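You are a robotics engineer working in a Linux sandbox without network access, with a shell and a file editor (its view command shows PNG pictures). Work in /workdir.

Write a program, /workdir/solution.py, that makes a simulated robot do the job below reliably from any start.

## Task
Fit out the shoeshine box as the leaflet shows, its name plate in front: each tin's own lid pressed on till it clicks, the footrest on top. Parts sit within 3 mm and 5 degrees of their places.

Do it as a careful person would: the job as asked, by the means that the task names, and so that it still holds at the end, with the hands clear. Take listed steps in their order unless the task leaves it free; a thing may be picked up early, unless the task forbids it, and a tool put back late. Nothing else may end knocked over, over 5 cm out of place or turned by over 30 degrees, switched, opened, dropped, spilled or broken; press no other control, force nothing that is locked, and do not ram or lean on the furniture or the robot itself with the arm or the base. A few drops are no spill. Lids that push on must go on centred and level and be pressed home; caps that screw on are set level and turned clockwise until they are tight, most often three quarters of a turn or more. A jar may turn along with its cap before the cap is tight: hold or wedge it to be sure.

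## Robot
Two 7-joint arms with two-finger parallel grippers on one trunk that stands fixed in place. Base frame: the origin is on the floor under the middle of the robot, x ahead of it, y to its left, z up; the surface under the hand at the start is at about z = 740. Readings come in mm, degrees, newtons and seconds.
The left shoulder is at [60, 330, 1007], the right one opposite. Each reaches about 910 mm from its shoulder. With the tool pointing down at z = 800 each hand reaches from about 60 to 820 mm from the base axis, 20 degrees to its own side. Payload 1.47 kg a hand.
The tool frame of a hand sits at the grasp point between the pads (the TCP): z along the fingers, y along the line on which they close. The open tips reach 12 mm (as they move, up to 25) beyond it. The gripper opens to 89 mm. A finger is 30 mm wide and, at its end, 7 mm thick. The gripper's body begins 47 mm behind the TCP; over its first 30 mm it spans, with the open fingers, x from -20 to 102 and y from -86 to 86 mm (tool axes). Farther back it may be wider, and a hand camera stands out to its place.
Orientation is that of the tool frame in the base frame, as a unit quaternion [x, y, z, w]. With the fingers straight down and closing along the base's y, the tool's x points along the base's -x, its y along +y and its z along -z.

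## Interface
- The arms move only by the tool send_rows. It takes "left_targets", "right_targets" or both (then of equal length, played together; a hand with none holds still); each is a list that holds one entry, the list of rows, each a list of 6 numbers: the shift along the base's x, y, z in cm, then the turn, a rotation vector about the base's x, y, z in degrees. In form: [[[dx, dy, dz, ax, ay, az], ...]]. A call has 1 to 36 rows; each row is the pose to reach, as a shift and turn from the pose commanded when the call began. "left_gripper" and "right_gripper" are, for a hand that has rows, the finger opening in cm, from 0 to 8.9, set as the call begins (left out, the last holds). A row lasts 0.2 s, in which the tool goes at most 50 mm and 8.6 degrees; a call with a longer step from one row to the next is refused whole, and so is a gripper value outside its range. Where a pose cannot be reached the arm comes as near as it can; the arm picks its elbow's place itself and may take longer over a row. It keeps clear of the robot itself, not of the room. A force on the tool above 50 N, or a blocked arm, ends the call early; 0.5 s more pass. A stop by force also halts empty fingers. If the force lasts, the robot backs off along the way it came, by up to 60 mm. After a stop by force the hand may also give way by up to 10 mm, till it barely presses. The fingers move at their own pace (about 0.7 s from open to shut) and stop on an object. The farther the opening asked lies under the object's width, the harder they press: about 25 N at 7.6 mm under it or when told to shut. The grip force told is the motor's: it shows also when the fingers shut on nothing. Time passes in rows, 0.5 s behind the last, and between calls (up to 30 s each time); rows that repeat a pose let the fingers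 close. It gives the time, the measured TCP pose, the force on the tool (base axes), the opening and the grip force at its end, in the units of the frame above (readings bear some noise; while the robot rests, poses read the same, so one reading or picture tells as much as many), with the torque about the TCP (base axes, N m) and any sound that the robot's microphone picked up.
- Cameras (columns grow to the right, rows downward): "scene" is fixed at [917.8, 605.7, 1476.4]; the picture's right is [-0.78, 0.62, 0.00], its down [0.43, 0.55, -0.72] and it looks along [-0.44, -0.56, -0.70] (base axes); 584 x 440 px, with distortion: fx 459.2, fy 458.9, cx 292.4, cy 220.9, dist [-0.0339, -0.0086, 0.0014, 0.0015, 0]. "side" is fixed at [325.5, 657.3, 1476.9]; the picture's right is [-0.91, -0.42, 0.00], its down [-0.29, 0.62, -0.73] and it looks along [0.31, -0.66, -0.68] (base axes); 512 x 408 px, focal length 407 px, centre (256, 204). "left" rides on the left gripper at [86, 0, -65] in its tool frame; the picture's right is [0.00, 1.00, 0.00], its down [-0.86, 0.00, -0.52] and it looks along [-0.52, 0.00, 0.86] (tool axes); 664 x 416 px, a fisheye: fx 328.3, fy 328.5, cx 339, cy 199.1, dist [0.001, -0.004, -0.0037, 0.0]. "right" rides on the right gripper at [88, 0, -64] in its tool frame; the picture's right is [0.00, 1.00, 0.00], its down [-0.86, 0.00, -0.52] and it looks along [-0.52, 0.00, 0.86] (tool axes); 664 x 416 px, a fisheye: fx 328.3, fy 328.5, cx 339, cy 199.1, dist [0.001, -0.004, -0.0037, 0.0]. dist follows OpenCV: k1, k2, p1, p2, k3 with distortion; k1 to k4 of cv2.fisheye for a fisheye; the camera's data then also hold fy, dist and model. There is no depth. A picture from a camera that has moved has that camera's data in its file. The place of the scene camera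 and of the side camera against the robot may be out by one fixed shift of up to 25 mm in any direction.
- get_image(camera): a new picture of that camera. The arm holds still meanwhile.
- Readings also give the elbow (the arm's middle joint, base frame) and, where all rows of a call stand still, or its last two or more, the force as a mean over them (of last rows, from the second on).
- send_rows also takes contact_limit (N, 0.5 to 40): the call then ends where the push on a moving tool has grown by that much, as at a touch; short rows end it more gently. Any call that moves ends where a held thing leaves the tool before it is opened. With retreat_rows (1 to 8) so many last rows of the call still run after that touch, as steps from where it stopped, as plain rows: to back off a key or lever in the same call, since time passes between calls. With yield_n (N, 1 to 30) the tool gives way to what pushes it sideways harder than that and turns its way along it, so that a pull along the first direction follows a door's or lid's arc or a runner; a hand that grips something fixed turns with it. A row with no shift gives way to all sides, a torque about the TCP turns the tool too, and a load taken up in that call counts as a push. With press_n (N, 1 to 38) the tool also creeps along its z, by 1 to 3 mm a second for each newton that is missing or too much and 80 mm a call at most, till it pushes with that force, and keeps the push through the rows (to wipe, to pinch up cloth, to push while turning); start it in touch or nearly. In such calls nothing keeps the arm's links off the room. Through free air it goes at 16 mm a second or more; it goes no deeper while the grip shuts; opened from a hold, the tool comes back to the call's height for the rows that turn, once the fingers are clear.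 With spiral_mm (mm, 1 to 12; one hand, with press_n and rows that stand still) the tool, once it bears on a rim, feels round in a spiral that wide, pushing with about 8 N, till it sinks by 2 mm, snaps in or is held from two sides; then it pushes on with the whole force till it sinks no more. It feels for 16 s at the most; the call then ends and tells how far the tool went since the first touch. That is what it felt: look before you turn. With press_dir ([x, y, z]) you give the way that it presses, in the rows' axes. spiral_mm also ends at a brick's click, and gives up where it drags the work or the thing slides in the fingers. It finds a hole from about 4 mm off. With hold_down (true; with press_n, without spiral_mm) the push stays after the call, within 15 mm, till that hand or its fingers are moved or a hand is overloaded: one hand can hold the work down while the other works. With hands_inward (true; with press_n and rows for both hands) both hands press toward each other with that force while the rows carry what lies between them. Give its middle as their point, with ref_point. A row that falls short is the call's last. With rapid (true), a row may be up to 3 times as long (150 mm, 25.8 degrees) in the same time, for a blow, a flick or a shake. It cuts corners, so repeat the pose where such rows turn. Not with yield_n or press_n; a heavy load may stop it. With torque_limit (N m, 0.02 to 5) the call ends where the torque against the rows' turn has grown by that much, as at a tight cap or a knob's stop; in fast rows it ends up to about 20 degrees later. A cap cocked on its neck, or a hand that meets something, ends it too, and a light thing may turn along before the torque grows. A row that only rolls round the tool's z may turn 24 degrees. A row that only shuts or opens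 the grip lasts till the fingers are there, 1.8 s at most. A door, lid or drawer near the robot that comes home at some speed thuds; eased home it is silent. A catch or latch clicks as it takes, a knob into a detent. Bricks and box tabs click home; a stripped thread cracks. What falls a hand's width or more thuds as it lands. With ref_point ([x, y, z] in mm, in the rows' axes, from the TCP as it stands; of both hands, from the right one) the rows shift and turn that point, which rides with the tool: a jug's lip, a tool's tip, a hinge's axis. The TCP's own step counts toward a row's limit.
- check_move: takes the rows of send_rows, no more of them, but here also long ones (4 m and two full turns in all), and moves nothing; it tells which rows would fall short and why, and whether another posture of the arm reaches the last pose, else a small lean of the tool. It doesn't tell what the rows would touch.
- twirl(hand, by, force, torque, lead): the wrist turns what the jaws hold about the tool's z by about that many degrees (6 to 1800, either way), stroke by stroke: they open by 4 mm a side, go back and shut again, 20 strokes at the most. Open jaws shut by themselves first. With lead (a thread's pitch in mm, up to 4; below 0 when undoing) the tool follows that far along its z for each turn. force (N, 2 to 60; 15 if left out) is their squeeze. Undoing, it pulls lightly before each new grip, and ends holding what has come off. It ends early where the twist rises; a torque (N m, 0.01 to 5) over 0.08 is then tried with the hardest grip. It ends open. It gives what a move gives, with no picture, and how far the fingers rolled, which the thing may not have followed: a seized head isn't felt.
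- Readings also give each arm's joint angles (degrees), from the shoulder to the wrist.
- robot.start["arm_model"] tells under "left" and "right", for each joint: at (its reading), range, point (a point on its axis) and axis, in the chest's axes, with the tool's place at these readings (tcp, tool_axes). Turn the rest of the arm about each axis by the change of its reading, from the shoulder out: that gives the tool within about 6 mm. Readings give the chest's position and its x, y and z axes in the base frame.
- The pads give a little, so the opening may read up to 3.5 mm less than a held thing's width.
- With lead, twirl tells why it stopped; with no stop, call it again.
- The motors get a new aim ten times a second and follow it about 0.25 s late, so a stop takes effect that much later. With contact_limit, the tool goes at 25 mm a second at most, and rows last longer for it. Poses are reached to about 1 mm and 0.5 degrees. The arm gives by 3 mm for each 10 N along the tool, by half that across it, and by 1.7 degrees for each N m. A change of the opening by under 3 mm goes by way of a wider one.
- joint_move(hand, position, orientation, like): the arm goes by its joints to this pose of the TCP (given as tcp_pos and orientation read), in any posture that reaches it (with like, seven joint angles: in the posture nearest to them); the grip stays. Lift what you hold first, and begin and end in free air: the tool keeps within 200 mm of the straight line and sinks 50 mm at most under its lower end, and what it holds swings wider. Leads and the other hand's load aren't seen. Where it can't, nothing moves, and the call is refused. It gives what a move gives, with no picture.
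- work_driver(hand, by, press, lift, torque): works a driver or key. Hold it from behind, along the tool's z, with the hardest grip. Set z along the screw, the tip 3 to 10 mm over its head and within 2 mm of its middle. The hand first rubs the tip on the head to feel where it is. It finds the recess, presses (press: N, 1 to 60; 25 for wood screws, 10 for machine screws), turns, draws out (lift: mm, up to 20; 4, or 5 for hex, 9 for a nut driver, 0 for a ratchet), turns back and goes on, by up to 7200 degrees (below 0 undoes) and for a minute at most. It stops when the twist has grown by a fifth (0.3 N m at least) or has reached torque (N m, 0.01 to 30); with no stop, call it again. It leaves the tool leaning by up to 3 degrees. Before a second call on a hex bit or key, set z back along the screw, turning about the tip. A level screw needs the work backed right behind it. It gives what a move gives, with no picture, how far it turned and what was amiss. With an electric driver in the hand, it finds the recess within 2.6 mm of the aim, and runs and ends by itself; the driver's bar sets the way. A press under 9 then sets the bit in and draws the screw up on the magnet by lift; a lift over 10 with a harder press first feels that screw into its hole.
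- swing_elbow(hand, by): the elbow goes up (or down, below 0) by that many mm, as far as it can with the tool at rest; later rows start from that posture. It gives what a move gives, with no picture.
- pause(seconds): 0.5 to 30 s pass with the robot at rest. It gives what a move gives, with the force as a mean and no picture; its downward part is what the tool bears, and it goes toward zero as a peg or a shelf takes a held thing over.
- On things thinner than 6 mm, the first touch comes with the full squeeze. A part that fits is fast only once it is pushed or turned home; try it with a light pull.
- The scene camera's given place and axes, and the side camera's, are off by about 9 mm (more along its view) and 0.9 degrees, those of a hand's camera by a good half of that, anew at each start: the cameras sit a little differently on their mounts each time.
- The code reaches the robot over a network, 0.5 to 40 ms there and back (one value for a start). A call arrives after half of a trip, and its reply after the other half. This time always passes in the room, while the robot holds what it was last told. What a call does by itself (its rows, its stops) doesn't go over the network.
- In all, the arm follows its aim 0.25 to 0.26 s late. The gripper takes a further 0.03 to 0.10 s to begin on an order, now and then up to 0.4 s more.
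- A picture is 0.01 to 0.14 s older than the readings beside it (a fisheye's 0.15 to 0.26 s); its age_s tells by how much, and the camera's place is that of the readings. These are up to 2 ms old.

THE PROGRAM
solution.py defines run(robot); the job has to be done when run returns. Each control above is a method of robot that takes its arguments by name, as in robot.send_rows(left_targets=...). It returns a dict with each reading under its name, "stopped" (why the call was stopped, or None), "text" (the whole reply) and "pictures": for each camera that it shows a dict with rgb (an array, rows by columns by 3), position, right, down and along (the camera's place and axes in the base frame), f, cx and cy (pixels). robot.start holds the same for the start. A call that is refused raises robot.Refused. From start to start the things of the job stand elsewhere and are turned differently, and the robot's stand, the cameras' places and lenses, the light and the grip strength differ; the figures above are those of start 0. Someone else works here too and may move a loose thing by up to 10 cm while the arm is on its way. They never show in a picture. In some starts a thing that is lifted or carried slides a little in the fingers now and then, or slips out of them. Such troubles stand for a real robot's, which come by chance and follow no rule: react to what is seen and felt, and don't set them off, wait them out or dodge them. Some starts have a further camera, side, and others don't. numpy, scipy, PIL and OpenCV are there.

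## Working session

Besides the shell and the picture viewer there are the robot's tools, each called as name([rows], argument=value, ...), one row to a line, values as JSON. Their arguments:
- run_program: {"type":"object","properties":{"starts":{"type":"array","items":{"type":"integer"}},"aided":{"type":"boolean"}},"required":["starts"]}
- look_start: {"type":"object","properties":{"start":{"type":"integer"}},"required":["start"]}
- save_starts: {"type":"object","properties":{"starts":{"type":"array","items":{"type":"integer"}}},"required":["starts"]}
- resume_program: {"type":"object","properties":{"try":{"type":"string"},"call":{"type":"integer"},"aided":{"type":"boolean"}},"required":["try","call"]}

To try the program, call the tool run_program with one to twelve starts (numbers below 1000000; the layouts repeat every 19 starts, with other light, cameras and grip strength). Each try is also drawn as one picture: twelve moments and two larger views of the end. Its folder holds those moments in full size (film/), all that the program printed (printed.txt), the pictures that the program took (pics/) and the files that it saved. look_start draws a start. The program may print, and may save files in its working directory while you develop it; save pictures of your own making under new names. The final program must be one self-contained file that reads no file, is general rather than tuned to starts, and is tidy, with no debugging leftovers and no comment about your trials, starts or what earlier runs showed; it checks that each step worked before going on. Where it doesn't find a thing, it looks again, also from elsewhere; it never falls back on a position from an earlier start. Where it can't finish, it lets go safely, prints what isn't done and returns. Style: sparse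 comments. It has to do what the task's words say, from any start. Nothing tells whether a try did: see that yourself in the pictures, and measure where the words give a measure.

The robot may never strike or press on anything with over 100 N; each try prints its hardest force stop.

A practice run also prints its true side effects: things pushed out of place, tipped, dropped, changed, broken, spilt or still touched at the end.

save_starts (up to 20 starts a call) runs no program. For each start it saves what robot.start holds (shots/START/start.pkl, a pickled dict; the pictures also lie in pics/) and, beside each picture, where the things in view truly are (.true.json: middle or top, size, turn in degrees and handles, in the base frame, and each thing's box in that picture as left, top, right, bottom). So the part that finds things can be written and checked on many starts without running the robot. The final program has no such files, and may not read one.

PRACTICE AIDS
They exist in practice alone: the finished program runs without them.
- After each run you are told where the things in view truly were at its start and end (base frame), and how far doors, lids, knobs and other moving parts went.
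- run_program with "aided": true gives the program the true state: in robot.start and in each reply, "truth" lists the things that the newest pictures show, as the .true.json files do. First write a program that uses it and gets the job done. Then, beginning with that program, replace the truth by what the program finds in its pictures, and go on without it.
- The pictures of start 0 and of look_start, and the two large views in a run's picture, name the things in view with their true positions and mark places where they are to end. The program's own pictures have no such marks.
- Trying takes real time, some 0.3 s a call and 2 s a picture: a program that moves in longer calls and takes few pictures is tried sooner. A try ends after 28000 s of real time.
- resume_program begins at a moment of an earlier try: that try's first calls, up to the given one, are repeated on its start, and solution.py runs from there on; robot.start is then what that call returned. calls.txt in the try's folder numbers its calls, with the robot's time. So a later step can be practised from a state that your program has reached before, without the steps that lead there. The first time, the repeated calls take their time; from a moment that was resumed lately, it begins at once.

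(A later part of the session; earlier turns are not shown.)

```bash
cd /workdir; cat src/a_geo.py src/b_models.py
```

```text
"""Fits out the shoeshine box as its leaflet shows.

Lengths are in mm, angles in degrees; a pose is a 4x4 matrix in the base frame.
"""
import itertools

import cv2
import numpy as np
from scipy.optimize import linprog
from scipy.spatial import KDTree
from scipy.spatial.transform import Rotation

X, Y, Z = np.eye(3)
TABLE_Z, BOARD_Z = 740.0, 749.0


class Hopeless(Exception):
    """The job cannot go on."""


class Trouble(Exception):
    """A move went wrong, and can be tried again."""


class Dropped(Trouble):
    pass


# ---------------------------------------------------------------- poses

def rot(*vector):
    return Rotation.from_rotvec(np.squeeze(vector), degrees=True).as_matrix()


def turn_of(R):
    return Rotation.from_matrix(R[..., :3, :3]).as_rotvec(degrees=True)


def pose(p=(0, 0, 0), R=np.eye(3)):
    p, R = np.asarray(p, float), np.asarray(R, float)
    T = np.zeros(np.broadcast_shapes(p.shape[:-1], R.shape[:-2]) + (4, 4))
    T[..., :3, :3], T[..., :3, 3], T[..., 3, 3] = R, p, 1
    return T


def spin(*vector):
    return pose(R=rot(*vector))


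def inv(T):
    return np.linalg.inv(T)


def apply(T, points):
    points = np.asarray(points, float)
    return points @ T[:3, :3].T + T[:3, 3]


def placed(poses, points):
    return points @ poses[..., :3, :3].swapaxes(-1, -2) + poses[..., None, :3, 3]


def raised(T, height):
    return pose(Z * height) @ T


def backed(tool, distance):
    return tool @ pose(-Z * distance)


def nudged(T, step, about):
    """T shifted by step[:3] and turned by step[3:] about a point."""
    R = rot(step[3:])
    return pose(about + step[:3] - R @ about, R) @ T


def unit(v):
    return v / np.maximum(np.linalg.norm(v, axis=-1, keepdims=True), 1e-9)


def angle(a, b):
    return np.degrees(np.arccos(np.clip(np.sum(unit(a) * unit(b), -1), -1, 1)))


def heading(v):
    return np.degrees(np.arctan2(v[..., 1], v[..., 0]))


def wrap(a, middle=0):
    return middle + (a - middle + 180) % 360 - 180


# ---------------------------------------------------------------- shapes

# Each material's colour in shade, in plain light and in glare, and how far its hue strays.
COLOURS = {
    'mat': ((60, 68, 51), (101, 117, 87), (134, 154, 111), 0.024),
    'board': ((85, 67, 43), (150, 120, 78), (183, 147, 94), 0.020),
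    'wood': ((46, 23, 8), (116, 74, 48), (155, 116, 92), 0.055),
    'cream': ((64, 49, 29), (135, 111, 72), (240, 218, 163), 0.030),
    'beech': ((86, 59, 29), (157, 118, 73), (208, 176, 134), 0.033),
    'black': ((22, 19, 16), (48, 45, 41), (150, 146, 131), 0.045),
    'tan': ((110, 52, 18), (153, 80, 33), (185, 135, 105), 0.040),
    'oxblood': ((50, 16, 16), (82, 33, 32), (125, 95, 88), 0.045),
    'steel': ((60, 50, 38), (110, 94, 72), (200, 192, 170), 0.080),
    'white': ((100, 90, 74), (170, 162, 142), (270, 263, 236), 0.028),
    'blue': ((22, 42, 72), (46, 85, 130), (130, 150, 170), 0.065),
    'tan lid': ((95, 45, 10), (185, 105, 42), (245, 215, 185), 0.055),
    'oxblood lid': ((70, 18, 16), (145, 48, 42), (240, 205, 190), 0.075),
}
MATERIALS = ('unknown', *COLOURS)


def loft(rings, materials):
    """A body through rings of corners, bottom first; a material for each end and band."""
    if isinstance(materials, str):
        materials = [materials] * (len(rings) + 1)
    return np.array(rings, float), [MATERIALS.index(m) for m in materials]


def block(x, y, z, material, corner=0):
    x, y = sorted(x), sorted(y)
    outline = []
    for k, (i, j) in enumerate(((1, 1), (0, 1), (0, 0), (1, 0))):
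        for a in np.radians(90 * k + np.linspace(0, 90, 5 if corner else 1)):
            outline.append((x[i] + corner * (np.cos(a) + 1 - 2 * i),
                            y[j] + corner * (np.sin(a) + 1 - 2 * j)))
    return loft([[(*p, h) for p in outline] for h in z], material)


def lathe(profile, materials, y=0, sides=28):
    a = np.arange(sides) * 2 * np.pi / sides
    return loft([np.c_[r * np.cos(a), y + r * np.sin(a), np.full(sides, z)] for r, z in profile], materials)


def moved(T, body):
    return apply(T, body[0]), body[1]


def both(half):
    return -half, half


class Shape:
    """Convex solids for ray casting, with points sampled along edges and over faces."""

    def __init__(self, bodies, spacing=3.0, marks=()):
        self.solids, edges, faces = [], [], []
        for rings, materials in bodies:
            self._add(rings, materials, spacing, edges, faces)
        self.corners = np.concatenate([rings.reshape(-1, 3) for rings, _ in bodies])
        self.centre = (self.corners.min(0) + self.corners.max(0)) / 2
        self.radius = np.linalg.norm(self.corners - self.centre, axis=1).max()
        if not spacing:
            return
        edges, faces = np.array(edges), np.array(faces)
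        point, _, n1, n2 = edges[:, :12].reshape(-1, 4, 3).transpose(1, 0, 2)
        seam = np.zeros(len(edges), bool)
        for n, m in ((n1, n2), (n2, n1)):
            probe = point + 0.3 * unit(n - m * np.sum(n * m, 1)[:, None]) - 0.1 * m
            seam |= (self.material_at(probe) == edges[:, 13]) & (np.sum(n * m, 1) < 0.5)
        edges = edges[~seam]
        for y, r, z in marks:
            a = np.arange(0, 2 * np.pi, min(spacing / r, 0.4))
            edges = np.r_[edges, [[r * np.cos(t), y + r * np.sin(t), z, -np.sin(t), np.cos(t), 0,
                                   *Z, *Z, 1, 0] for t in a]]
        self.edges = edges
        self.faces = faces[self.material_at(faces[:, :3] + 0.3 * faces[:, 3:6]) < 0]

    def _add(self, rings, materials, spacing, edges, faces):
        ahead = np.roll(rings, -1, 1)
        up = unit(np.cross(rings[0, 1] - rings[0, 0], rings[0, 2] - rings[0, 1]))
        sides = unit(np.cross(ahead[1:] - rings[:-1], rings[1:] - ahead[:-1]))
        normals = np.concatenate([[sides[0] * 0 - up], sides, [sides[0] * 0 + up]])
        for b, side in enumerate(sides):
            low, high = rings[b], rings[b + 1]
            if (high[0] - low[0]) @ up > 0.01:
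                n, at = np.r_[side, [-up, up]], np.r_[low, [low[0], high[0]]]
                middle = (low + high).mean(0) / 2
                self.solids.append((n, np.sum(n * at, 1), middle,
                                    np.linalg.norm(np.r_[low, high] - middle, axis=1).max(),
                                    np.array([materials[b + 1]] * len(side) + [materials[b], materials[b + 2]])))
        if not spacing:
            return

        def spots(length, gap):
            n = max(1, round(length / gap))
            return (np.arange(n) + 0.5) / n

        def edge(a, b, n1, n2, m1, m2):
            length = np.linalg.norm(b - a)
            sharp = m1 != m2 or n1 @ n2 < 0.75
            edges.extend([*(a + t * (b - a)), *unit(b - a), *n1, *n2, sharp, m1]
                         for t in spots(length, spacing) if length > 1.2)

        def face(a, b, c, d, normal, material):
            area = np.linalg.norm(np.cross(d - a, c - b)) / 2
            s = spots(max(np.linalg.norm(b - a), np.linalg.norm(d - c)), spacing * 1.5)
            t = spots(np.linalg.norm(c + d - a - b) / 2, spacing * 1.5)
            for i, j in itertools.product(s, t):
                width = (1 - j) * np.linalg.norm(b - a) + j * np.linalg.norm(d - c)
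                share = 2 * width / (np.linalg.norm(b - a) + np.linalg.norm(d - c)) / len(s) / len(t)
                faces.append([*((1 - j) * (a + i * (b - a)) + j * (c + i * (d - c))), *normal,
                              area * share, material])

        for k in range(rings.shape[1]):
            for b in range(len(rings)):
                edge(rings[b, k], ahead[b, k], normals[b, k], normals[b + 1, k], *materials[b:b + 2])
            for b in range(1, len(rings)):
                edge(rings[b - 1, k], rings[b, k], normals[b, k - 1], normals[b, k], materials[b], materials[b])
                face(rings[b - 1, k], ahead[b - 1, k], rings[b, k], ahead[b, k], normals[b, k], materials[b])
            for b in (0, -1):
                middle = rings[b].mean(0)
                face(rings[b, k], ahead[b, k], middle, middle, normals[b, k], materials[b])

    def material_at(self, points, margin=0.0):
        found = np.full(len(points), -1)
        for normals, offsets, _, _, materials in self.solids:
            found[(points @ normals.T < offsets + margin).all(1)] = materials[0]
        return found


class Thing:
    def __init__(self, name, shape, T=None):
        self.name, self.shape, self.T = name, shape, T
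        self.kind, self.tops = name.split()[-1], (None,)

    @property
    def centre(self):
        return apply(self.T, self.shape.centre)


def cast(things, origin, rays, margin=0.0):
    """Distance along unit rays to the first solid that they meet, and its material."""
    origin = np.broadcast_to(origin, rays.shape)
    depth, material = np.full(len(rays), np.inf), np.zeros(len(rays), int)

    def passing(o, d, middle, radius):
        to = middle - o
        along = np.einsum('ij,ij->i', to, d)
        return np.flatnonzero((np.einsum('ij,ij->i', to, to) - along ** 2 < (radius + 2 * margin) ** 2)
                              & (along > -radius))

    for thing in things:
        near = passing(origin, rays, thing.centre, thing.shape.radius)
        o, d = apply(inv(thing.T), origin[near]), rays[near] @ thing.T[:3, :3]
        for normals, offsets, middle, radius, materials in thing.shape.solids if len(near) else ():
            i = passing(o, d, middle, radius)
            slope = normals @ d[i].T + 1e-12
            t = ((offsets + margin)[:, None] - normals @ o[i].T) / slope
            enters = np.where(slope < 0, t, -np.inf)
            first, last = enters.max(0), np.where(slope > 0, t, np.inf).min(0)
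            hit = (first < last) & (first > 0) & (first < depth[near[i]])
            depth[near[i[hit]]], material[near[i[hit]]] = first[hit], materials[enters[:, hit].argmax(0)]
    return depth, material


# ---------------------------------------------------------------- the things of the job

FLOOR, SOCKET_Y, POST_LENGTH = 8.0, 147.7, 135.0


def box_shape():
    bodies = [block(both(83), both(132), (0, FLOOR), 'wood')]
    for s in (-1, 1):
        bodies += [block((83 * s, 92 * s), both(141), (0, 50), 'wood'),
                   block(both(83), (132 * s, 141 * s), (0, 50), 'wood'),
                   block(both(29), (154.4 * s, 161 * s), (0, 50), 'wood')]
        for t in (-1, 1):
            bodies += [block((20.75 * t, 29 * t), (141 * s, 154.4 * s), (0, 50), 'wood'),
                       block((3.7 * t, 8.7 * t), (127 * s, 132 * s), (FLOOR, 44.5), 'wood')]
            bodies += [block((78 * s, 83 * s), (y + 3.7 * t, y + 8.7 * t), (FLOOR, 44.5), 'wood') for y in both(45)]
    return Shape(bodies, 4.0)


def divider_shape(half, notches, solid, notched):
    cuts = [-half] + [y + d for y in notches for d in both(3.5)] + [half]
    return Shape([block(both(3), both(half), solid, 'cream')]
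                 + [block(both(3), cuts[i:i + 2], notched, 'cream') for i in range(0, len(cuts), 2)])


def tin_shape(polish):
    return Shape([lathe([(21.5, 0), (24.1, 3.5), (24.1, 12.2), (22.6, 20), (21.8, 20.3)],
                        ['steel', 'steel', polish, 'steel', 'steel', polish])])


def lid_shape(paint):
    return Shape([lathe([(25.4, 0), (25.6, 10)], paint)], marks=[(0, 20.9, 10), (0, 22.2, 10)])


def bench_shape():
    bodies = [block((-450, 400), both(580), (-39, -9), 'mat'),
              block((-175, 365), both(450), (-9, 0), 'board'),
              moved(pose((169, 0, 0), rot(0, 30, 0)), block((0, 4), both(207), (0, 306), 'unknown')),
              block((167, 330), both(207), (0, 3), 'unknown')]
    for x, y, gap, half in ((135, 0, 3.7, 92), (115, 335, 3.7, 50), (115, -335, 3.7, 50),
                            (30, 225, 7, 17), (30, -225, 7, 17)):
        bodies += [block((x + s * gap, x + s * (gap + 8)), (y - half, y + half), (0, 12), 'black') for s in (-1, 1)]
    return Shape(bodies, 0)


BOX, BENCH = box_shape(), bench_shape()
SHAPES = {
    'long divider': divider_shape(131.2, both(45), (0, 20), (20, 40)),
    'short divider': divider_shape(82.2, [0], (20, 40), (0, 20)),
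    'black tin': tin_shape('black'),
    'tan tin': tin_shape('tan'),
    'oxblood tin': tin_shape('oxblood'),
    'black lid': lid_shape('black'),
    'tan lid': lid_shape('tan lid'),
    'oxblood lid': lid_shape('oxblood lid'),
    'brush': Shape([block(both(14.3), both(30), (0, 18.5), 'black', 6),
                    block(both(16.6), both(32.6), (18.5, 41), 'beech', 8)]),
    'bottle': Shape([lathe([(17, 0), (17, 12.3), (17, 52), (17, 62), (11, 70.7), (13, 70.7), (13, 92)],
                           ['white', 'white', 'blue', 'white', 'white', 'blue', 'blue', 'blue'])]),
    'dauber': Shape([lathe([(14, 0), (16.4, 2.8), (16.4, 15), (17.8, 15), (17.8, 26), (9.8, 32), (9.5, 41),
                            (12.8, 47.2), (13, 63.3), (9.2, 69.5)], ['black'] * 3 + ['beech'] * 8)]),
    'post': Shape([block(both(20), both(6), (0, POST_LENGTH), 'wood'),
                   lathe([(4.35, POST_LENGTH), (4.35, 149), (2.5, 154)], 'cream', sides=12)]),
    'footrest': Shape([block(both(20.8), both(167), (0, 14), 'wood', 10), block(both(16), both(120), (14, 16), 'black')],
                      marks=[(y, 5.25, 14) for y in both(SOCKET_Y)]),
}


UPRIGHT, UPSIDE_DOWN, ON_X, ON_Y = np.eye(3), rot(180, 0, 0), rot(0, 90, 0), rot(90, 0, 0)
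# The ways in which each kind of part can lie; it is set aside in the first.
LIES = {
    'divider': [ON_X, UPRIGHT],
    'tin': [UPRIGHT, UPRIGHT, UPRIGHT, UPSIDE_DOWN, ON_Y],
    'lid': [UPRIGHT, UPRIGHT, UPSIDE_DOWN],
    'brush': [UPRIGHT, UPRIGHT, UPSIDE_DOWN, ON_X],
    'bottle': [UPRIGHT, ON_Y],
    'dauber': [UPRIGHT, rot(97, 0, 0)],
    'post': [ON_Y, ON_Y, UPRIGHT, ON_X],
    'footrest': [UPRIGHT, UPRIGHT, UPSIDE_DOWN, ON_X],
}
MIDDLES = {'divider': 20, 'lid': 5, 'post': POST_LENGTH / 2}
ROUND = ('tin', 'lid', 'bottle', 'dauber')
CELLS = {'black': (-43, 90), 'tan': (-43, 0), 'oxblood': (-43, -90)}
LID_SEAT = 13.0

# The leaflet's steps: each part with its place in the box, whose name plate faces along -x.
STEPS = [
    [('long divider', pose((0, 0, FLOOR)))],
    [('short divider', pose((0, y, FLOOR), rot(0, 0, 90))) for y in both(45)],
    [(f'{colour} tin', pose((*cell, FLOOR))) for colour, cell in CELLS.items()],
    [(f'{colour} lid', pose((*cell, FLOOR + LID_SEAT))) for colour, cell in CELLS.items()],
    [('brush', pose((43, -90, FLOOR))), ('dauber', pose((43, 90, FLOOR))), ('bottle', pose((43, 0, FLOOR)))],
    [('post', pose((0, y, FLOOR))) for y in both(SOCKET_Y)],
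    [('footrest', pose((0, 0, FLOOR + POST_LENGTH)))],
]
# How far above its seat a part meets what it has to fit into.
ENTRY = {'divider': 42, 'lid': 7, 'post': 42, 'footrest': 19}


def twins(kind):
    """The turns that leave a part looking the same."""
    return pose(R=rot(np.outer(np.arange(0, 360, 15 if kind in ROUND else 180), Z)))


# ---------------------------------------------------------------- the gripper and its grasps

def tip_of(width):
    """How far the finger tips reach beyond the TCP."""
    return np.sqrt(55 ** 2 - (width / 2 - 9) ** 2) - 30


HAND = [(both(20), both(53), (-80, -47)), (both(38), both(53), (-135, -80)), ((-55, -35), both(30), (-125, -85)),
        ((35, 107), both(15), (-125, -72)), (both(45), both(45), (-290, -135))]
FINGER = [(both(15), (0, 7), (-10, 0)), (both(15), (0, 12), (-45, -10)),
          (both(15), (4, 30), (-58, -45)), (both(15), (4, 47), (-85, -58))]


def finger_bodies(width):
    return [block(x, side * (np.array(y) + width / 2), np.array(z) + tip_of(width), 'unknown')
            for x, y, z in FINGER for side in (-1, 1)]


def skin(blocks, gap):
    points = []
    for spans in blocks:
        grid = np.stack(np.meshgrid(*[np.linspace(a, b, int(np.ceil((b - a) / gap)) + 1) for a, b in spans]), -1)
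        points.append(grid[np.any(grid[..., None] == np.array(spans), axis=(-1, -2))])
    return np.concatenate(points)


HAND_SKIN, FINGER_SKIN = skin(HAND, 28), np.r_[skin(FINGER[:2], 7.5), skin(FINGER[2:], 11)]


def finger_skin(width):
    points = FINGER_SKIN + (0, width / 2, tip_of(width))
    return np.r_[points, points * (1, -1, 1)]


class Grasp:
    """The tool's pose in the frame of a part, and the part's width there."""

    def __init__(self, T, width, cost=0.0):
        self.T, self.width, self.cost = T, width, cost


def pinches(width, closing, side, deepest, tilts=(0,), cost=0.0):
    """Grasps that come from a side, each tilted about the closing axis, whose tips get as far as a deepest point."""
    grasps = []
    for point, tilt, y in itertools.product(deepest, sorted({*tilts, *np.negative(tilts)}), (closing, -closing)):
        z = rot(y * tilt) @ -side
        x = np.cross(y, z)
        tip = point + 15 * x * np.clip(2 * x @ side, -1, 1)
        tip = tip + side * (15 * abs(x @ side) - (tip - point) @ side)
        grasps.append(Grasp(pose(tip - z * tip_of(width), np.c_[x, y, z]), width, cost + (tilt / 70) ** 2))
    return grasps


def grasp_table():
    few, some, many = (0, 15), (0, 15, 30, 45), (0, 15, 30, 45, 60)

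    def divider(on_top, on_face):
        return (pinches(6, X, Z, [(0, y, 24) for y in on_top], (0, 12, 24, 36, 48))
                + pinches(6, X, -Z, [(0, y, 16) for y in on_top], (0, 30), 1)
                + pinches(40, Z, X, [(-2, y, 20) for y in on_face], cost=1))

    tin = (pinches(48, Y, Z, [(0, 0, 6)], many) + pinches(48, Y, -Z, [(0, 0, 16)], some, 0.5)
           + pinches(48, Y, X, [(-10, 0, 8)], some, 1))
    lid = (pinches(51.4, Y, Z, [(0, 0, 2)], some) + pinches(51.4, Y, -Z, [(0, 0, 8)], some, 0.5)
           + pinches(51.4, Y, Z, [(0, 0, 4)], cost=1.5) + pinches(51.4, Y, X, [(-10, 0, 5)], some, 1))
    table = {
        'long divider': divider((0, 18, 72), (0, 72)),
        'short divider': divider((0, 30, 48), (30, 55)),
        'brush': (pinches(34, X, Z, [(0, 0, 24)], many) + pinches(66, Y, Z, [(0, 0, 24)], many, 0.5)
                  + pinches(34, X, -Z, [(0, 0, 37)], some, 1) + pinches(66, Y, X, [(-8, 0, 30)], some, 1)
                  + pinches(34, X, Y, [(0, 10, 30)], some, 1)),
        'bottle': (pinches(26, Y, Z, [(0, 0, 75)], many) + pinches(34, Y, Z, [(0, 0, 47)], many, 0.3)
                   + pinches(34, Y, X, [(-10, 0, 30), (-10, 0, 50)], some, 0.6)
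                   + pinches(26, Y, X, [(-9, 0, 82)], some, 1) + pinches(34, Y, -Z, [(0, 0, 20)], some, 1)),
        'dauber': (pinches(26, Y, Z, [(0, 0, 48)], many) + pinches(26, Y, X, [(-9, 0, 55)], some, 0.6)
                   + pinches(36, Y, X, [(-10, 0, 20)], some, 1) + pinches(36, Y, -Z, [(0, 0, 27)], some, 1)),
        'post': (pinches(40, X, Y, [(0, -4.5, z) for z in (75, 95, 115)], many)
                 + pinches(40, X, Y, [(0, -4.5, z) for z in (25, 50)], (0, 30), 0.5)
                 + pinches(40, X, Y, [(0, -2, z) for z in (50, 95)], (0, 30), 2)
                 + pinches(12, Y, X, [(0, 0, z) for z in (75, 105)], many, 0.3)
                 + pinches(40, X, Z, [(0, 0, 115)], some, 0.2) + pinches(12, Y, Z, [(0, 0, 115)], some, 0.2)
                 + pinches(40, X, -Z, [(0, 0, 20)], some, 1)),
        'footrest': (pinches(42, X, Z, [(0, 0, 2)], some) + pinches(42, X, Z, [(0, 35, 2)], some, 1)
                     + pinches(42, X, -Z, [(0, 0, 13), (0, 35, 13)], few, 1)
                     + pinches(16, Z, X, [(0, 0, 8), (0, 35, 8)], few, 1)),
    }
    for colour in CELLS:
        table.update({f'{colour} tin': tin, f'{colour} lid': lid})
    body = Shape([block(*spans, 'unknown') for spans in HAND], 0)
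    return {name: [g for g in grasps if body.material_at(apply(inv(g.T), SHAPES[name].edges[::3, :3]), 6).max() < 0]
            for name, grasps in table.items()}


GRASPS = grasp_table()
```

```bash
cd /workdir; cat src/d_arm.py src/e_plan.py
```

```text
# ---------------------------------------------------------------- an arm

DOWN = np.diag([-1.0, 1, -1])
CAMERA, CLEAR_SIGHT = np.array([86, 0, -65]), np.array([-0.36, 0, 0.93])


def facing(azimuth, pitch=0.0):
    """Fingers down with the camera towards an azimuth, leaning that way by the pitch."""
    return rot(0, 0, azimuth + 180) @ rot(0, pitch, 0) @ DOWN


class Arm:
    def __init__(self, robot, side, latest):
        self.robot, self.side, self.latest = robot, side, latest
        self.sign = 1 if side == 'left' else -1
        self.shoulder = np.add(latest['chest position'], latest['arm_model'][side]['point'][0])
        self.rest = pose((380, 450 * self.sign, 1020), facing(0))
        self.mount = np.zeros(6)
        self.held = self.grasp = None
        self.shunned, self.clicked = [], False

    @property
    def tool(self):
        return pose(self.latest[f'{self.side}_tcp_pos'],
                    Rotation.from_quat(self.latest[f'{self.side}_orientation']).as_matrix())

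    @property
    def width(self):
        return float(self.latest[f'{self.side}_gripper_width'])

    def wrist(self, tools):
        """Estimates of the reach to spare, the wrist's bend and its roll."""
        z = tools[..., :3, 2]
        flange = tools[..., :3, 3] - 246.8 * z - self.shoulder
        along = np.sum(flange * z, -1)
        span = np.hypot(np.linalg.norm(flange - z * along[..., None], axis=-1) - 76, along)
        droop = np.arccos(np.clip((span ** 2 + 351 ** 2 - 298 ** 2) / (702 * span), -1, 1)) + 0.22
        pitch = np.maximum(np.arcsin(unit(flange)[..., 2]) - droop, -0.9)[..., None]
        forearm = unit(flange * (1, 1, 0)) * np.cos(pitch) + Z * np.sin(pitch)
        x, y = (np.sum(forearm * tools[..., :3, k], -1) for k in (0, 1))
        return 648.9 - span, angle(forearm, z), np.degrees(np.arctan2(-y, x))

    def strain(self, tools, rise=0):
        """A cost for how awkward the poses are; inf where the arm can't take them."""
        slack, bend, roll = self.wrist(tools)
        slack = np.minimum(slack, self.wrist(raised(tools, rise))[0])
        tilt = angle(tools[..., :3, 2], -Z)
        flange = tools[..., :3, 3] - 246.8 * tools[..., :3, 2]
        across = -self.sign * flange[..., 1]
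        cost = ((tilt / 50) ** 2 + (roll / 140) ** 4 + (np.maximum(22 - slack, 0) / 13) ** 2
                + (np.maximum(40 - bend, 0) / 15) ** 2 + np.maximum(across + 100, 0) / 250)
        able = ((slack > 5) & (slack < 420) & (abs(roll) < 150) & (bend > 14) & (tilt < 100)
                & (across < 220) & (flange[..., 0] > 200))
        for T in self.shunned:
            able &= (np.linalg.norm((tools - T)[..., :3, 3], axis=-1) > 12) | (abs(tools - T)[..., :3, :3].max((-1, -2)) > 0.2)
        return np.where(able, cost, np.inf)

    def drawn_in(self, tools, spare=10):
        """The poses, shifted towards the shoulder as far as is needed to reach them."""
        for _ in range(3):
            lack = np.maximum(spare - self.wrist(tools)[0], 0)[..., None]
            tools = pose(lack * unit((self.shoulder - backed(tools, 246.8)[..., :3, 3]) * (1, 1, 0))) @ tools
        return tools

    def line(self, a, b, step=45, turn=8):
        """Poses after a up to b, rolling the way that keeps the wrist off its stop."""
        swing = unit(np.cross(a[:3, 2], b[:3, 2])) * angle(a[:3, 2], b[:3, 2])
        first, swung, last = self.wrist(np.array([a, pose(b[:3, 3], rot(swing) @ a[:3, :3]), b]))[2]
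        twist = last - first - wrap(swung - first)
        n = int(max(np.linalg.norm((b - a)[:3, 3]) / step, np.hypot(np.linalg.norm(swing), twist) / turn)) + 1
        t = np.arange(1, n + 1)[:, None] / n
        return list(pose(a[:3, 3] + t * (b - a)[:3, 3], rot(t * swing) @ a[:3, :3] @ rot(t * twist * Z)))

    def skin(self, grasp=None):
        """Points over the hand and what it holds, in the tool's frame."""
        points = [HAND_SKIN, finger_skin(self.width)[::2]]
        if self.held:
            shape = self.held.shape
            points.append(apply(inv((grasp or self.grasp).T), np.r_[shape.corners, shape.edges[::4, :3]]))
        return np.concatenate(points)

    def route(self, start, end, relief):
        """Poses that go up from the start, over all that is in the way, and down to the end."""
        across = np.array([start] + self.line(start, end, 35))
        for _ in range(2):
            height = across[:, 2, 3] + relief.lift(across, self.skin(), 16, 18)
            height = np.minimum(np.maximum.accumulate(height), np.maximum.accumulate(height[::-1])[::-1])
            k = np.arange(len(height))
            across[:, 2, 3] = (height - 15 * abs(k - k[:, None])).max(1)
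            across = self.drawn_in(across, 4)
        return [across[0], *across, across[-1], across[-1], *self.line(across[-1], end, 20)]

    def rows(self, poses):
        start, rows, last = self.tool, [], np.zeros(3)
        for T in poses:
            turn = turn_of(T @ inv(start))
            last = min((turn + 360 * k * unit(turn) for k in (0, -1, 1)), key=lambda v: np.linalg.norm(v - last))
            rows.append([*map(float, (T - start)[:3, 3] / 10), *map(float, last)])
        return {f'{self.side}_targets': [rows]}

    def can_follow(self, way):
        poses = [self.tool]
        for T in way:
            poses += self.line(poses[-1], T, 300, 45)
        return 'short' not in self.robot.check_move(**self.rows(poses[1:37]))['text']

    def note(self, reply):
        self.latest.update(reply)
        self.clicked |= 'snap' in reply['text'] or 'click' in reply['text']
        if self.held:
            self.held.T = self.tool @ inv(self.grasp.T)
        return reply

    def send(self, poses, **options):
        """One call along the poses; tells whether it got to their end."""
        reply = self.note(self.robot.send_rows(**self.rows(poses), **options))
        if self.held and ('left the tool' in (reply['stopped'] or '') or self.width < 0.5 * self.grasp.width):
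            part, self.held = self.held, None
            raise Dropped(f'the {part.name} slipped out of the fingers')
        return not reply['stopped'] and 'out of reach' not in reply['text']

    def go(self, way, step=45, **options):
        poses = [self.tool]
        for T in way:
            poses += self.line(poses[-1], T, step)
        for k in range(1, len(poses), 20):
            if not self.send(poses[k:k + 20], **options):
                return False
        return True

    def travel(self, end, relief, **options):
        if not self.go(self.route(self.tool, end, relief) + [end], **options):
            self.shunned.append(end)
            raise Trouble(f'the {self.side} arm was held up on its way')

    def feel(self, end, force=4, step=5):
        """Moves gently till the tool touches something; returns how far it stayed short of the end."""
        self.go([end], step, contact_limit=force)
        return np.linalg.norm((self.tool - end)[:3, 3])

    def settle(self, end, points, tolerance=0.5):
        """Corrects the pose till the points of the tool's frame lie sideways where they should."""
        for _ in range(6):
            if np.linalg.norm(placed(self.tool - end, points)[:, :2], axis=1).max() < tolerance:
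                break
            self.go([end], contact_limit=6)

    def opening(self, width):
        return {f'{self.side}_gripper': float(np.clip(width, 0, 89)) / 10}

    def grip(self, width):
        self.send([self.tool], **self.opening(width))

    def let_go(self, gap, back=45):
        self.held = None
        self.grip(self.width + 2 * gap)
        self.go([self.drawn_in(backed(self.tool, back), 3)], 12)

    def home(self):
        self.note(self.robot.joint_move(
            hand=self.side, position=self.rest[:3, 3].tolist(), like=[-20, -25, 0, 130, 0, 75, -20],
            orientation=Rotation.from_matrix(self.rest[:3, :3]).as_quat().tolist()))

    def photo(self):
        picture = self.robot.get_image(camera=self.side)['pictures'][self.side]
        return View(picture, self.mount, self.tool, self.width)

# ---------------------------------------------------------------- choosing grasps

def crowding(tools, widths, relief):
    """A cost for how near the hands come to things (inf where they touch), and how far each finger may open."""
    cost, gaps = np.full(len(tools), np.inf), np.zeros(len(tools))
    free = relief.lift(tools, HAND_SKIN, 16, 4) == 0
    for width in np.unique(widths[free]):
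        k = np.flatnonzero(free & (widths == width))
        k = k[relief.lift(tools[k], finger_skin(width), 0, 0.7) == 0]
        for gap, margin, price in ((7, 4, 0), (4, 3, 0.5), (3, 1, 1.2), (2, 0, 2.5)):
            fits = relief.lift(tools[k], finger_skin(width + 2 * gap), margin, 0.7) == 0
            cost[k[fits]], gaps[k[fits]], k = price, gap, k[~fits]
    return cost, gaps


class Stances:
    """For each arm and grasp, the easiest way to have the hand at a part that lies at T."""

    def __init__(self, arms, part, T, grasps, relief, rise=20, leans=(0,)):
        # A divider in its rails follows a hand that leans a little, which lengthens the reach.
        slants = np.array([nudged(np.eye(4), np.r_[0, 0, 0, lean * Y], Z * 30) for lean in leans])
        turns = (slants[:, None] @ twins(part.kind)).reshape(-1, 4, 4)
        tools = T @ turns[:, None] @ np.array([g.T for g in grasps])
        cost = np.array([arm.strain(tools, rise) for arm in arms])
        cost += np.repeat(np.abs(leans) / 6, len(turns) // len(leans))[:, None]
        able, gaps = np.isfinite(cost).any(0), np.zeros(tools.shape[:2])
        widths = np.broadcast_to([g.width for g in grasps], able.shape)
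        crowd, gaps[able] = crowding(tools[able], widths[able], relief)
        cost[:, able] += crowd
        best = cost.argmin(1)
        self.T, self.cost, self.turn, self.gap = T, cost.min(1), turns[best], gaps[best, np.arange(len(grasps))]


def free_places(part, relief, count=30):
    """Poses on level, empty ground where the part could be set aside."""
    chance = np.random.default_rng(2)
    spots = np.c_[chance.uniform(340, 700, 1500), chance.normal(0, 170, 1500), np.zeros(1500)]
    poses = pose(spots, rot(np.outer(chance.integers(12, size=1500) * 30, Z)) @ LIES[part.kind][0])
    poses = poses @ pose(-part.shape.centre)
    points = placed(poses, np.r_[part.shape.corners, part.shape.edges[::5, :3]])
    high, low = relief.under(points, 24).max(1), relief.under(points, -10).min(1)
    poses[:, 2, 3] += high - points[..., 2].min(1)
    return poses[(high - low < 0.5) & (high < BOARD_Z + 0.5) & (abs(spots[:, 1]) < 380)][:count]


class Meeting:
    """Where one arm can pass a part, held by one grasp, to the other arm's grasp."""
    POINT = np.array([480, 0, 950])

    def __init__(self, giver, taker, part, held, taken):
        self.cost = np.inf
        hand = Shape([block(*spans, 'unknown') for spans in HAND] + finger_bodies(held.width)
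                     + finger_bodies(held.width + 14), 0)
        skin = np.r_[HAND_SKIN, finger_skin(taken.width), finger_skin(taken.width + 14)]
        azimuth, tilt, roll = np.mgrid[-45:46:15, 30:91:15, 0:360:15].reshape(3, -1)
        R = rot(np.outer(azimuth - 90 * giver.sign, Z)) @ rot(np.outer(-tilt, Y)) @ DOWN @ rot(np.outer(roll, Z))
        poses = pose(self.POINT, R @ held.T[:3, :3].T) @ pose(-part.shape.centre)
        strain = giver.strain(poses @ held.T)
        for turn in twins(part.kind)[::6 if part.kind in ROUND else 1]:
            tools = poses @ turn @ taken.T
            cost = np.where(tools[:, 1, 2] * giver.sign > 0.35, strain + taker.strain(tools), np.inf)
            if cost.min() < self.cost and hand.material_at(apply(inv(held.T) @ turn @ taken.T, skin), 6).max() < 0:
                self.cost, self.T, self.turn = cost.min(), poses[cost.argmin()], turn


class Plan:
    """The next move of the cheapest way to bring a part to its goal (to any free place, if that is None).

    Without a holder it is a pick; with one it is the goal, a free place, or a meeting with the other arm.
    """
    SET_ASIDE, HAND_OVER = 5, 6

    def __init__(self, arms, part, goal, relief, holder=None):
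        grasps = GRASPS[part.name] + ([Grasp(holder.grasp.T, holder.grasp.width, np.inf)] if holder else [])
        self.arms, self.part, self.grasps = arms, part, grasps
        self.own = np.array([g.cost for g in grasps])
        self.to_go, self.moves = np.full((2, len(grasps)), np.inf), {}
        if holder:
            first = np.full_like(self.to_go, np.inf)
            first[arms.index(holder), -1] = 0
        else:
            upright = part.kind == 'divider' and part.T[2, 2] > 0.95
            self.start = Stances(arms, part, part.T, grasps, relief, 20, (0, -5, 5, -9, 9) if upright else (0,))
            first = self.start.cost + self.own
        if goal is not None:
            self.offer(Stances(arms, part, goal, grasps, relief, 50), 0)
        if np.isfinite(first).any() and (first + self.to_go).min() > (first.min() + self.SET_ASIDE + 1):
            self.add_detours(relief, goal is None, first)
        a, k = np.unravel_index((first + self.to_go).argmin(), first.shape)
        self.cost, self.index = (first + self.to_go)[a, k], (a, k)
        self.arm, self.grasp, self.move = arms[a], grasps[k], self.moves.get((a, k))

    def offer(self, stances, rest):
        for index in zip(*np.nonzero(stances.cost + rest < self.to_go)):
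            self.to_go[index], self.moves[index] = stances.cost[index] + rest, stances

    def add_detours(self, relief, anywhere, first):
        arms, part, grasps = self.arms, self.part, self.grasps
        places = [Stances(arms, part, T, grasps, relief) for T in free_places(part, relief)]
        meetings = {}
        for attempt in range(4):
            for place in places:
                self.offer(place, 0 if anywhere else (place.cost + self.own + self.to_go).min() + self.SET_ASIDE)
            if attempt == 1 and (first + self.to_go).min() > 16:
                square = [k for k, g in enumerate(grasps) if abs(g.T[:3, 2]).max() > 0.999 or g.cost == np.inf]
                meetings = {(a, k, j): Meeting(arms[a], arms[1 - a], part, grasps[k], grasps[j])
                            for a, k, j in itertools.product((0, 1), square, square) if grasps[j].cost < np.inf}
            for (a, k, j), meeting in meetings.items():
                cost = 0.3 * meeting.cost + self.own[j] + self.to_go[1 - a, j] + self.HAND_OVER
                if cost < self.to_go[a, k]:
                    self.to_go[a, k], self.moves[a, k], meeting.grasp = cost, meeting, grasps[j]

    def pose_at(self, stances):
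        """The tool's pose and the fingers' gap for the chosen arm and grasp."""
        return stances.T @ stances.turn[self.index] @ self.grasp.T, stances.gap[self.index]

    def next_pose(self):
        """Where the hand goes with the part."""
        return self.move.T @ self.grasp.T if isinstance(self.move, Meeting) else self.pose_at(self.move)[0]
```

```bash
cd /workdir; cat src/f_job.py
```

```text
# ---------------------------------------------------------------- the job

# Views for the left hand, mirrored for the right: spot from the box's middle, distance, azimuth, pitch.
SURVEY = [(-10, 60, 340, 0, 10), (90, 90, 300, 0, 25), (20, 50, 290, 60, 0), (20, 130, 310, -70, 0),
          (-225, 110, 300, 0, 0), (-215, 410, 300, 0, 0), (10, 310, 300, 70, 0), (30, 470, 300, 0, 0),
          (170, 390, 300, 0, 25)]
SECOND_SURVEY = [(-140, 0, 280, -60, 0), (0, 20, 280, 30, 15), (130, 200, 280, -40, 25), (-60, 240, 280, -40, 0),
                 (-290, 250, 280, 50, 0), (-130, 500, 280, -50, 0), (120, 500, 280, 30, 25)]


def offset(part, goal):
    """How far a part's foot and top are from their places, and by how much it is turned."""
    kind, height = part.kind, part.shape.corners[:, 2].max()
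    shift = np.linalg.norm(placed(part.T - goal, np.outer((0, height / 2), Z)), axis=1).max()
    turn = angle(part.T[:3, 2], goal[:3, 2])
    if kind not in ROUND:
        turn = max(turn, 90 - abs(90 - angle(part.T[:3, 0], goal[:3, 0])))
    return shift, turn


class Job:
    def __init__(self, robot):
        latest = dict(robot.start)
        self.arms = [Arm(robot, side, latest) for side in ('left', 'right')]
        self.bench = Thing('bench', BENCH, pose((640, 0, BOARD_Z)))
        self.box = Thing('box', BOX)
        self.seats = {Thing(name, SHAPES[name]): seat for step in STEPS for name, seat in step}
        self.fitted, self.clicked, self.last_seen = set(), set(), {}

    def things(self, *but):
        """All that is known to stand on the table."""
        but += tuple(arm.held for arm in self.arms)
        return [t for t in (self.bench, self.box, *self.seats) if t.T is not None and t not in but]

    def relief(self, *but):
        return Relief(self.things(*but))

    def tin_of(self, lid):
        return next(t for t in self.seats if t.name == lid.name.replace('lid', 'tin'))

    def goal(self, part):
        if part.kind == 'lid':
            return pose(self.tin_of(part).T[:3, 3] + Z * LID_SEAT, self.box.T[:3, :3])
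        return self.box.T @ self.seats[part]

    def other(self, arm):
        return self.arms[arm is self.arms[0]]

    def park(self, arm):
        if np.linalg.norm((arm.tool - arm.rest)[:3, 3]) > 15:
            arm.travel(arm.rest, self.relief())
            arm.home()

    def use(self, arm):
        self.park(self.other(arm))
        return arm

    def nearest_arm(self, point):
        return self.use(min(self.arms, key=lambda arm: np.linalg.norm(point - arm.shoulder)
                            + 0.15 * np.linalg.norm(point - arm.tool[:3, 3])))

    # ------------------------------------------------------------ looking

    def look(self, arm, point, distance, azimuth, pitch=0):
        R, relief = facing(azimuth, pitch), self.relief()
        tool = arm.drawn_in(pose(point - R @ (CAMERA + distance * CLEAR_SIGHT), R), 15)
        tool[0, 3] = max(tool[0, 3], 290)
        arm.travel(arm.drawn_in(raised(tool, relief.lift(tool, arm.skin(), 16, 25)), 12), relief)
        return arm.photo()

    def look_round(self, arm, point, distance):
        """Two views of a point from different sides."""
        azimuth = heading(point - arm.shoulder)
        first = -65 * np.sign(arm.wrist(arm.tool)[2] or 1)
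        return [self.look(arm, point, distance, azimuth + side) for side in (first, -first)]

    def survey(self, spots):
        views = []
        for arm in self.arms:
            self.use(arm)
            for dx, dy, distance, azimuth, pitch in spots:
                point = self.bench.T[:3, 3] + (dx, dy * arm.sign, 0)
                views.append(self.look(arm, point, distance, azimuth * arm.sign, pitch))
        return views

    def on_table(self, points):
        dx, dy, _ = (points - self.bench.T[:3, 3]).T
        return (abs(dy) < 585) & (dx > -440) & (dx < 330)

    def seek(self, views):
        missing = [t for t in self.seats if t.T is None]
        rails = [self.bench.T @ pose((x, y, 0)) for x, y in ((135, 0), (115, 335), (115, -335))]
        found = identify(missing, views, self.things(), self.on_table, lambda name: rails * ('divider' in name))
        return len(found) == len(missing)

    def take_stock(self):
        """Finds the box and all parts, and calibrates the hand cameras on the way."""
        for arm in self.arms:
            arm.home()
        views = self.survey([(-20, 90, 390, 0, 10), (-20, 40, 370, -50, 10)])
        for spots in (SURVEY, SECOND_SURVEY):
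            for arm in self.arms:
                arm.mount[:] = 0
            for view in views:
                view.place()
            self.box.T = find_box(views, [self.bench])
            self.bench.T = pose(self.box.T[:3, 3])
            views += self.survey(spots)
            if calibrate(self.box, views) > 0.45:
                break
        else:
            raise Trouble('the box is not found')
        self.bench.T = pose(self.box.T[:3, 3])
        if not self.seek(views):
            self.seek(views + self.survey(SECOND_SURVEY))
        for name in ('short divider', 'post'):
            pair = [t for t in self.seats if t.name == name]
            if all(t.T is not None for t in pair) and pair[0].centre[1] > pair[1].centre[1]:
                pair[0].T, pair[1].T = pair[1].T, pair[0].T

    def lose(self, part):
        self.last_seen[part], part.T = part.centre, None
        self.fitted.discard(part)

    def find_again(self, part):
        views = []
        if part in self.last_seen:
            point = np.r_[self.last_seen[part][:2], BOARD_Z]
            arm = self.nearest_arm(point)
            views = self.look_round(arm, point, 290) + [self.look(arm, point + X * 60, 290, 0, 20)]
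            self.seek(views)
        for spots in (SURVEY, SECOND_SURVEY):
            if part.T is None:
                views += self.survey(spots)
                self.seek(views)
        if part.T is None:
            raise Hopeless(f'the {part.name} is nowhere to be seen')

    def check_box(self, arm, views):
        """Follows the box, which is loose, and with it all that is in it."""
        inside = [t for t in self.things(self.bench, self.box)
                  if (abs(apply(inv(self.box.T), t.centre))[:2] < (85, 155)).all()]

        def shift(T):
            for thing in inside:
                thing.T = T @ inv(self.box.T) @ thing.T
            self.box.T = T

        def refit():
            trial = Thing('box', BOX, self.box.T)
            others = self.things(self.box) + [a.held for a in self.arms if a.held]
            return fit(trial, views, others, (3, 2, 1.5, 1), RESTING), trial.T

        support, T = refit()
        if support < 0.3:
            views = self.look_round(arm, self.box.T[:3, 3], 350)
            shift(find_box(views, self.things(self.box, *inside)))
            refit_again = refit()
            support, T = refit_again
            if support < 0.3:
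                raise Hopeless('the box is not found')
        shift(T)

    def confirm(self, part, views):
        """Measures a part in fresh views; tells whether it is where it was thought to be."""
        others, start = self.things(part), part.T
        for view in views:
            view.set_backdrop(others)
        if belief(part, views, measure(part, views, others)) > 1:
            tell_ends(part, views)
            return True
        part.T = start
        return False

    def check_seat(self, part, views):
        """Measures a part that should be in its place; tells whether it sits there well."""
        goal = self.goal(part)
        others = self.things(part, *([self.tin_of(part)] if part.kind == 'lid' else []))
        level, free = (Thing(part.name, part.shape, goal) for _ in range(2))
        support = fit(level, views, others, (4, 3, 2, 1.5, 1), RESTING)
        free_support = fit(free, views, others, (4, 3, 2, 1.5, 1))
        if support < max(0.3, 0.75 * free_support):
            return False
        part.T = level.T
        if part.kind == 'lid':
            return part in self.clicked
        shift, turn = offset(part, goal)
        return shift < 2 and turn < 3

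    def check_hold(self, arm, views):
        part = arm.held
        trial = Thing(part.name, part.shape, part.T)
        if part.kind not in ('divider', 'footrest') or len(views) > 1:
            support = fit_in_hand(trial, arm.tool, views)
            shift, turn = offset(trial, part.T)
            if support > 0.3 and (shift > 1.5 or turn > 2):
                part.T, arm.grasp = trial.T, Grasp(inv(trial.T) @ arm.tool, arm.grasp.width)

    # ------------------------------------------------------------ handling

    def plan_pick(self, part, goal):
        """A plan whose first moves the robot agrees it can make, or None."""
        relief = self.relief(part)
        for _ in range(10):
            plan = Plan(self.arms, part, goal, relief)
            if plan.cost == np.inf:
                break
            arm, tool = self.use(plan.arm), plan.pose_at(plan.start)[0]
            way = [arm.drawn_in(backed(tool, 45), 4), tool, raised(tool, 15)]
            then = plan.next_pose()
            if not arm.can_follow(way):
                arm.shunned.append(tool)
            elif not arm.can_follow(way + [arm.drawn_in(raised(then, 50), 4), then]):
                arm.shunned.append(then)
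            else:
                return plan
        return None

    def make_room(self, part, goal):
        """Sets aside a neighbour that keeps the fingers from a part."""
        loose = [t for t in self.things(part, self.bench, self.box) if t not in self.fitted]
        loose.sort(key=lambda t: KDTree(apply(t.T, t.shape.edges[:, :3])).query(apply(part.T, part.shape.corners))[0].min())
        for count in (1, 2):
            for group in itertools.combinations(loose[:3], count):
                if Plan(self.arms, part, goal, self.relief(part, *group)).cost < np.inf:
                    return self.bring(group[0], aside=True)
        raise Hopeless(f'there is no way to take hold of the {part.name}')

    def close_on(self, arm, part, tool, grasp):
        """Goes in from before the tool's pose and grips the part."""
        if arm.feel(tool, 5, 8) > 2.5:
            arm.shunned.append(tool)
            arm.go([arm.drawn_in(backed(tool, 45), 4)], 12)
            raise Trouble(f'the fingers met something beside the {part.name}')
        opening = arm.width
        arm.grip(0)
        if not -4 < arm.width - grasp.width < 3:
            arm.grip(opening)
            arm.go([arm.drawn_in(backed(tool, 45), 4)], 12)
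            raise Trouble(f'the fingers missed the {part.name}')
        miss = (inv(tool) @ arm.tool)[:3, 3] * (1, 0, 1)
        arm.held, arm.grasp = part, Grasp(grasp.T @ pose(miss), grasp.width)
        part.T = arm.tool @ inv(arm.grasp.T)

    def pick(self, part, aside):
        arm = self.nearest_arm(part.centre)
        views = self.look_round(arm, part.centre, 150 + 0.8 * part.shape.radius)
        near_seat = not aside and offset(part, self.goal(part))[0] < 12
        if near_seat:
            self.check_box(arm, views)
            if self.check_seat(part, views):
                return self.fitted.add(part)
            if part.kind == 'lid' and self.press_lid(arm, part):
                return None
        if not self.confirm(part, views):
            return self.lose(part)
        goal = None if aside else self.goal(part)
        plan = self.plan_pick(part, goal)
        if not plan:
            return self.make_room(part, goal)
        arm, (tool, gap) = plan.arm, plan.pose_at(plan.start)
        arm.travel(arm.drawn_in(backed(tool, 45), 4), self.relief(), **arm.opening(plan.grasp.width + 2 * gap))
        view, before = arm.photo(), part.T
        if fit(Thing(part.name, part.shape, before), [view], self.things(part), (2, 1.5, 1), RESTING / 20) < 0.2:
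            return self.lose(part)
        self.close_on(arm, part, tool, plan.grasp)
        rise = self.relief().lift(part.T, part.shape.edges[:, :3], 3, 4)
        arm.feel(arm.drawn_in(raised(arm.tool, np.clip(rise, 10, 50)), 2), 15, 8)
        return None

    def carry(self, arm, aside):
        """Takes the held part one move further; tells whether it was put down."""
        part = arm.held
        self.check_hold(arm, [arm.photo()])
        goal = None if aside else self.goal(part)
        for _ in range(10):
            plan = Plan(self.arms, part, goal, self.relief(), arm)
            if plan.cost == np.inf and goal is not None:
                goal = None
                continue
            if plan.cost == np.inf:
                break
            then = plan.next_pose()
            if not arm.can_follow([arm.drawn_in(raised(then, 50), 4), then]):
                arm.shunned.append(then)
            elif isinstance(plan.move, Meeting):
                self.hand_over(arm, plan.move)
                return False
            else:
                self.put(arm, plan, plan.move.T is goal)
                return True
        raise Hopeless(f'there is no way to put the {part.name} down')

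    def put(self, arm, plan, final):
        part, turn = arm.held, plan.move.turn[plan.index]
        entry = ENTRY.get(part.kind, 0) if final else 0

        def target():
            return (self.goal(part) if final else plan.move.T) @ turn @ arm.grasp.T

        for _ in range(3):
            tool, relief = target(), self.relief()
            arm.travel(arm.drawn_in(raised(tool, relief.lift(tool, arm.skin(), 8, 12)), 4), relief)
            view = arm.photo()
            self.check_hold(arm, [view])
            if final:
                self.check_box(arm, [view])
            if np.linalg.norm((target() - tool)[:3, 3]) < 3 and np.linalg.norm(arm.tool[:2, 3] - tool[:2, 3]) < 20:
                break
        tool = target()
        foot = np.zeros((1, 3)) if part.kind in ROUND else part.shape.corners[part.shape.corners[:, 2] == 0]
        if arm.feel(raised(tool, entry + 5), 4, 8) < 2:
            arm.settle(raised(tool, entry + 5), apply(inv(arm.grasp.T), foot))
        if final and part.kind == 'lid':
            self.push_on(arm, tool)
        elif not self.lower(arm, tool, entry):
            arm.feel(arm.drawn_in(raised(tool, entry + 25), 4), 15, 8)
            helper = self.other(arm)
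            self.check_hold(arm, [arm.photo(), self.side_view(helper, part)])
            self.park(helper)
            raise Trouble(f'the {part.name} does not go into its place')
        part.T = raised(part.T, tool[2, 3] - arm.tool[2, 3])
        arm.let_go(min(plan.move.gap[plan.index], 4))

    def side_view(self, helper, part):
        """The other hand's view of a held part, from well beside it."""
        return self.look(helper, part.centre + Y * helper.sign * 210, 250, -90 * helper.sign, 20)

    def lower(self, arm, tool, entry):
        """Lowers the held part till it is seated, rubbing it about where it catches."""
        part = arm.held
        for attempt in range(6 if entry else 1):
            arm.feel(raised(tool, -4))
            rest = arm.tool[2, 3] - tool[2, 3]
            if rest < 8 or not entry:
                return rest < 12
            reach, centre = 0.8 + 0.5 * attempt, part.T[:3, 3]
            t = np.arange(18)[:, None] * 0.8
            steps = reach * np.c_[np.cos(t), np.sin(t), 0 * t, 0 * t, 0 * t, 40 * np.sin(2.3 * t) / part.shape.radius]
            start = raised(tool, rest)
            arm.send([nudged(start, step, centre) for step in steps] + [start], press_n=4, press_dir=[0, 0, -1])
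        return False

    def push_on(self, arm, tool):
        arm.clicked = False
        for force in (6, 12, 16):
            arm.feel(raised(tool, -10), force, 3)
            if arm.clicked:
                self.clicked.add(arm.held)
                return

    def press_lid(self, arm, lid):
        """Presses a lid that lies on its tin with the shut fingers; tells whether it went home."""
        goal = self.goal(lid)
        tool = pose(goal[:3, 3] + Z * (10 + tip_of(0)), facing(heading(goal[:3, 3] - arm.shoulder)))
        arm.travel(raised(tool, 30), self.relief(), **arm.opening(0))
        arm.clicked = False
        for force in (12, 22):
            if not arm.clicked:
                arm.feel(raised(tool, -10), force, 3)
        if arm.clicked:
            self.clicked.add(lid)
        arm.go([raised(tool, 40)], 12)
        return arm.clicked

    def hand_over(self, giver, meeting):
        part, taker, relief = giver.held, self.other(giver), self.relief()
        grasp = meeting.turn @ meeting.grasp.T
        lift = max(relief.lift(meeting.T @ giver.grasp.T, giver.skin(), 16, 25),
                   relief.lift(meeting.T @ grasp, HAND_SKIN, 16, 25))
        giver.travel(raised(meeting.T, lift) @ giver.grasp.T, relief)
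        taker.travel(backed(part.T @ grasp, 90), relief, **taker.opening(meeting.grasp.width + 14))
        self.check_hold(giver, [giver.photo(), taker.photo()])
        tool = part.T @ grasp
        taker.go([backed(tool, 40)], 15)
        try:
            self.close_on(taker, part, tool, meeting.grasp)
        except Trouble:
            taker.go([backed(tool, 120)], 20)
            self.park(taker)
            raise
        giver.let_go(7, 110)
        self.park(giver)

    # ------------------------------------------------------------ the steps

    def bring(self, part, aside=False):
        """Works on one part till it sits in its place, or lies aside."""
        for _ in range(24):
            holder = next((arm for arm in self.arms if arm.held), None)
            try:
                if holder:
                    if self.carry(holder, aside) and aside:
                        return
                elif part.T is None:
                    self.find_again(part)
                else:
                    self.pick(part, aside)
            except Dropped as trouble:
                print(trouble)
                self.lose(part)
            except Trouble as trouble:
                print(trouble)
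            if part in self.fitted:
                return
        raise Hopeless(f'the {part.name} will not go into its place')

    def do(self):
        self.take_stock()
        for part in self.seats:
            self.bring(part)
            print(f'{part.name} is in place')

    def finish(self):
        for arm in self.arms:
            if arm.held:
                arm.feel(raised(arm.tool, TABLE_Z - arm.tool[2, 3]))
                arm.let_go(6)
            self.park(arm)


def run(robot):
    job = Job(robot)
    for stage in (job.do, job.finish):
        try:
            stage()
        except (Trouble, Hopeless, robot.Refused) as trouble:
            print(f'Stopped: {trouble}')
    undone = [part.name for part in job.seats if part not in job.fitted]
    print(f"Not done: {', '.join(undone)}" if undone else 'The box is fitted out.')
```

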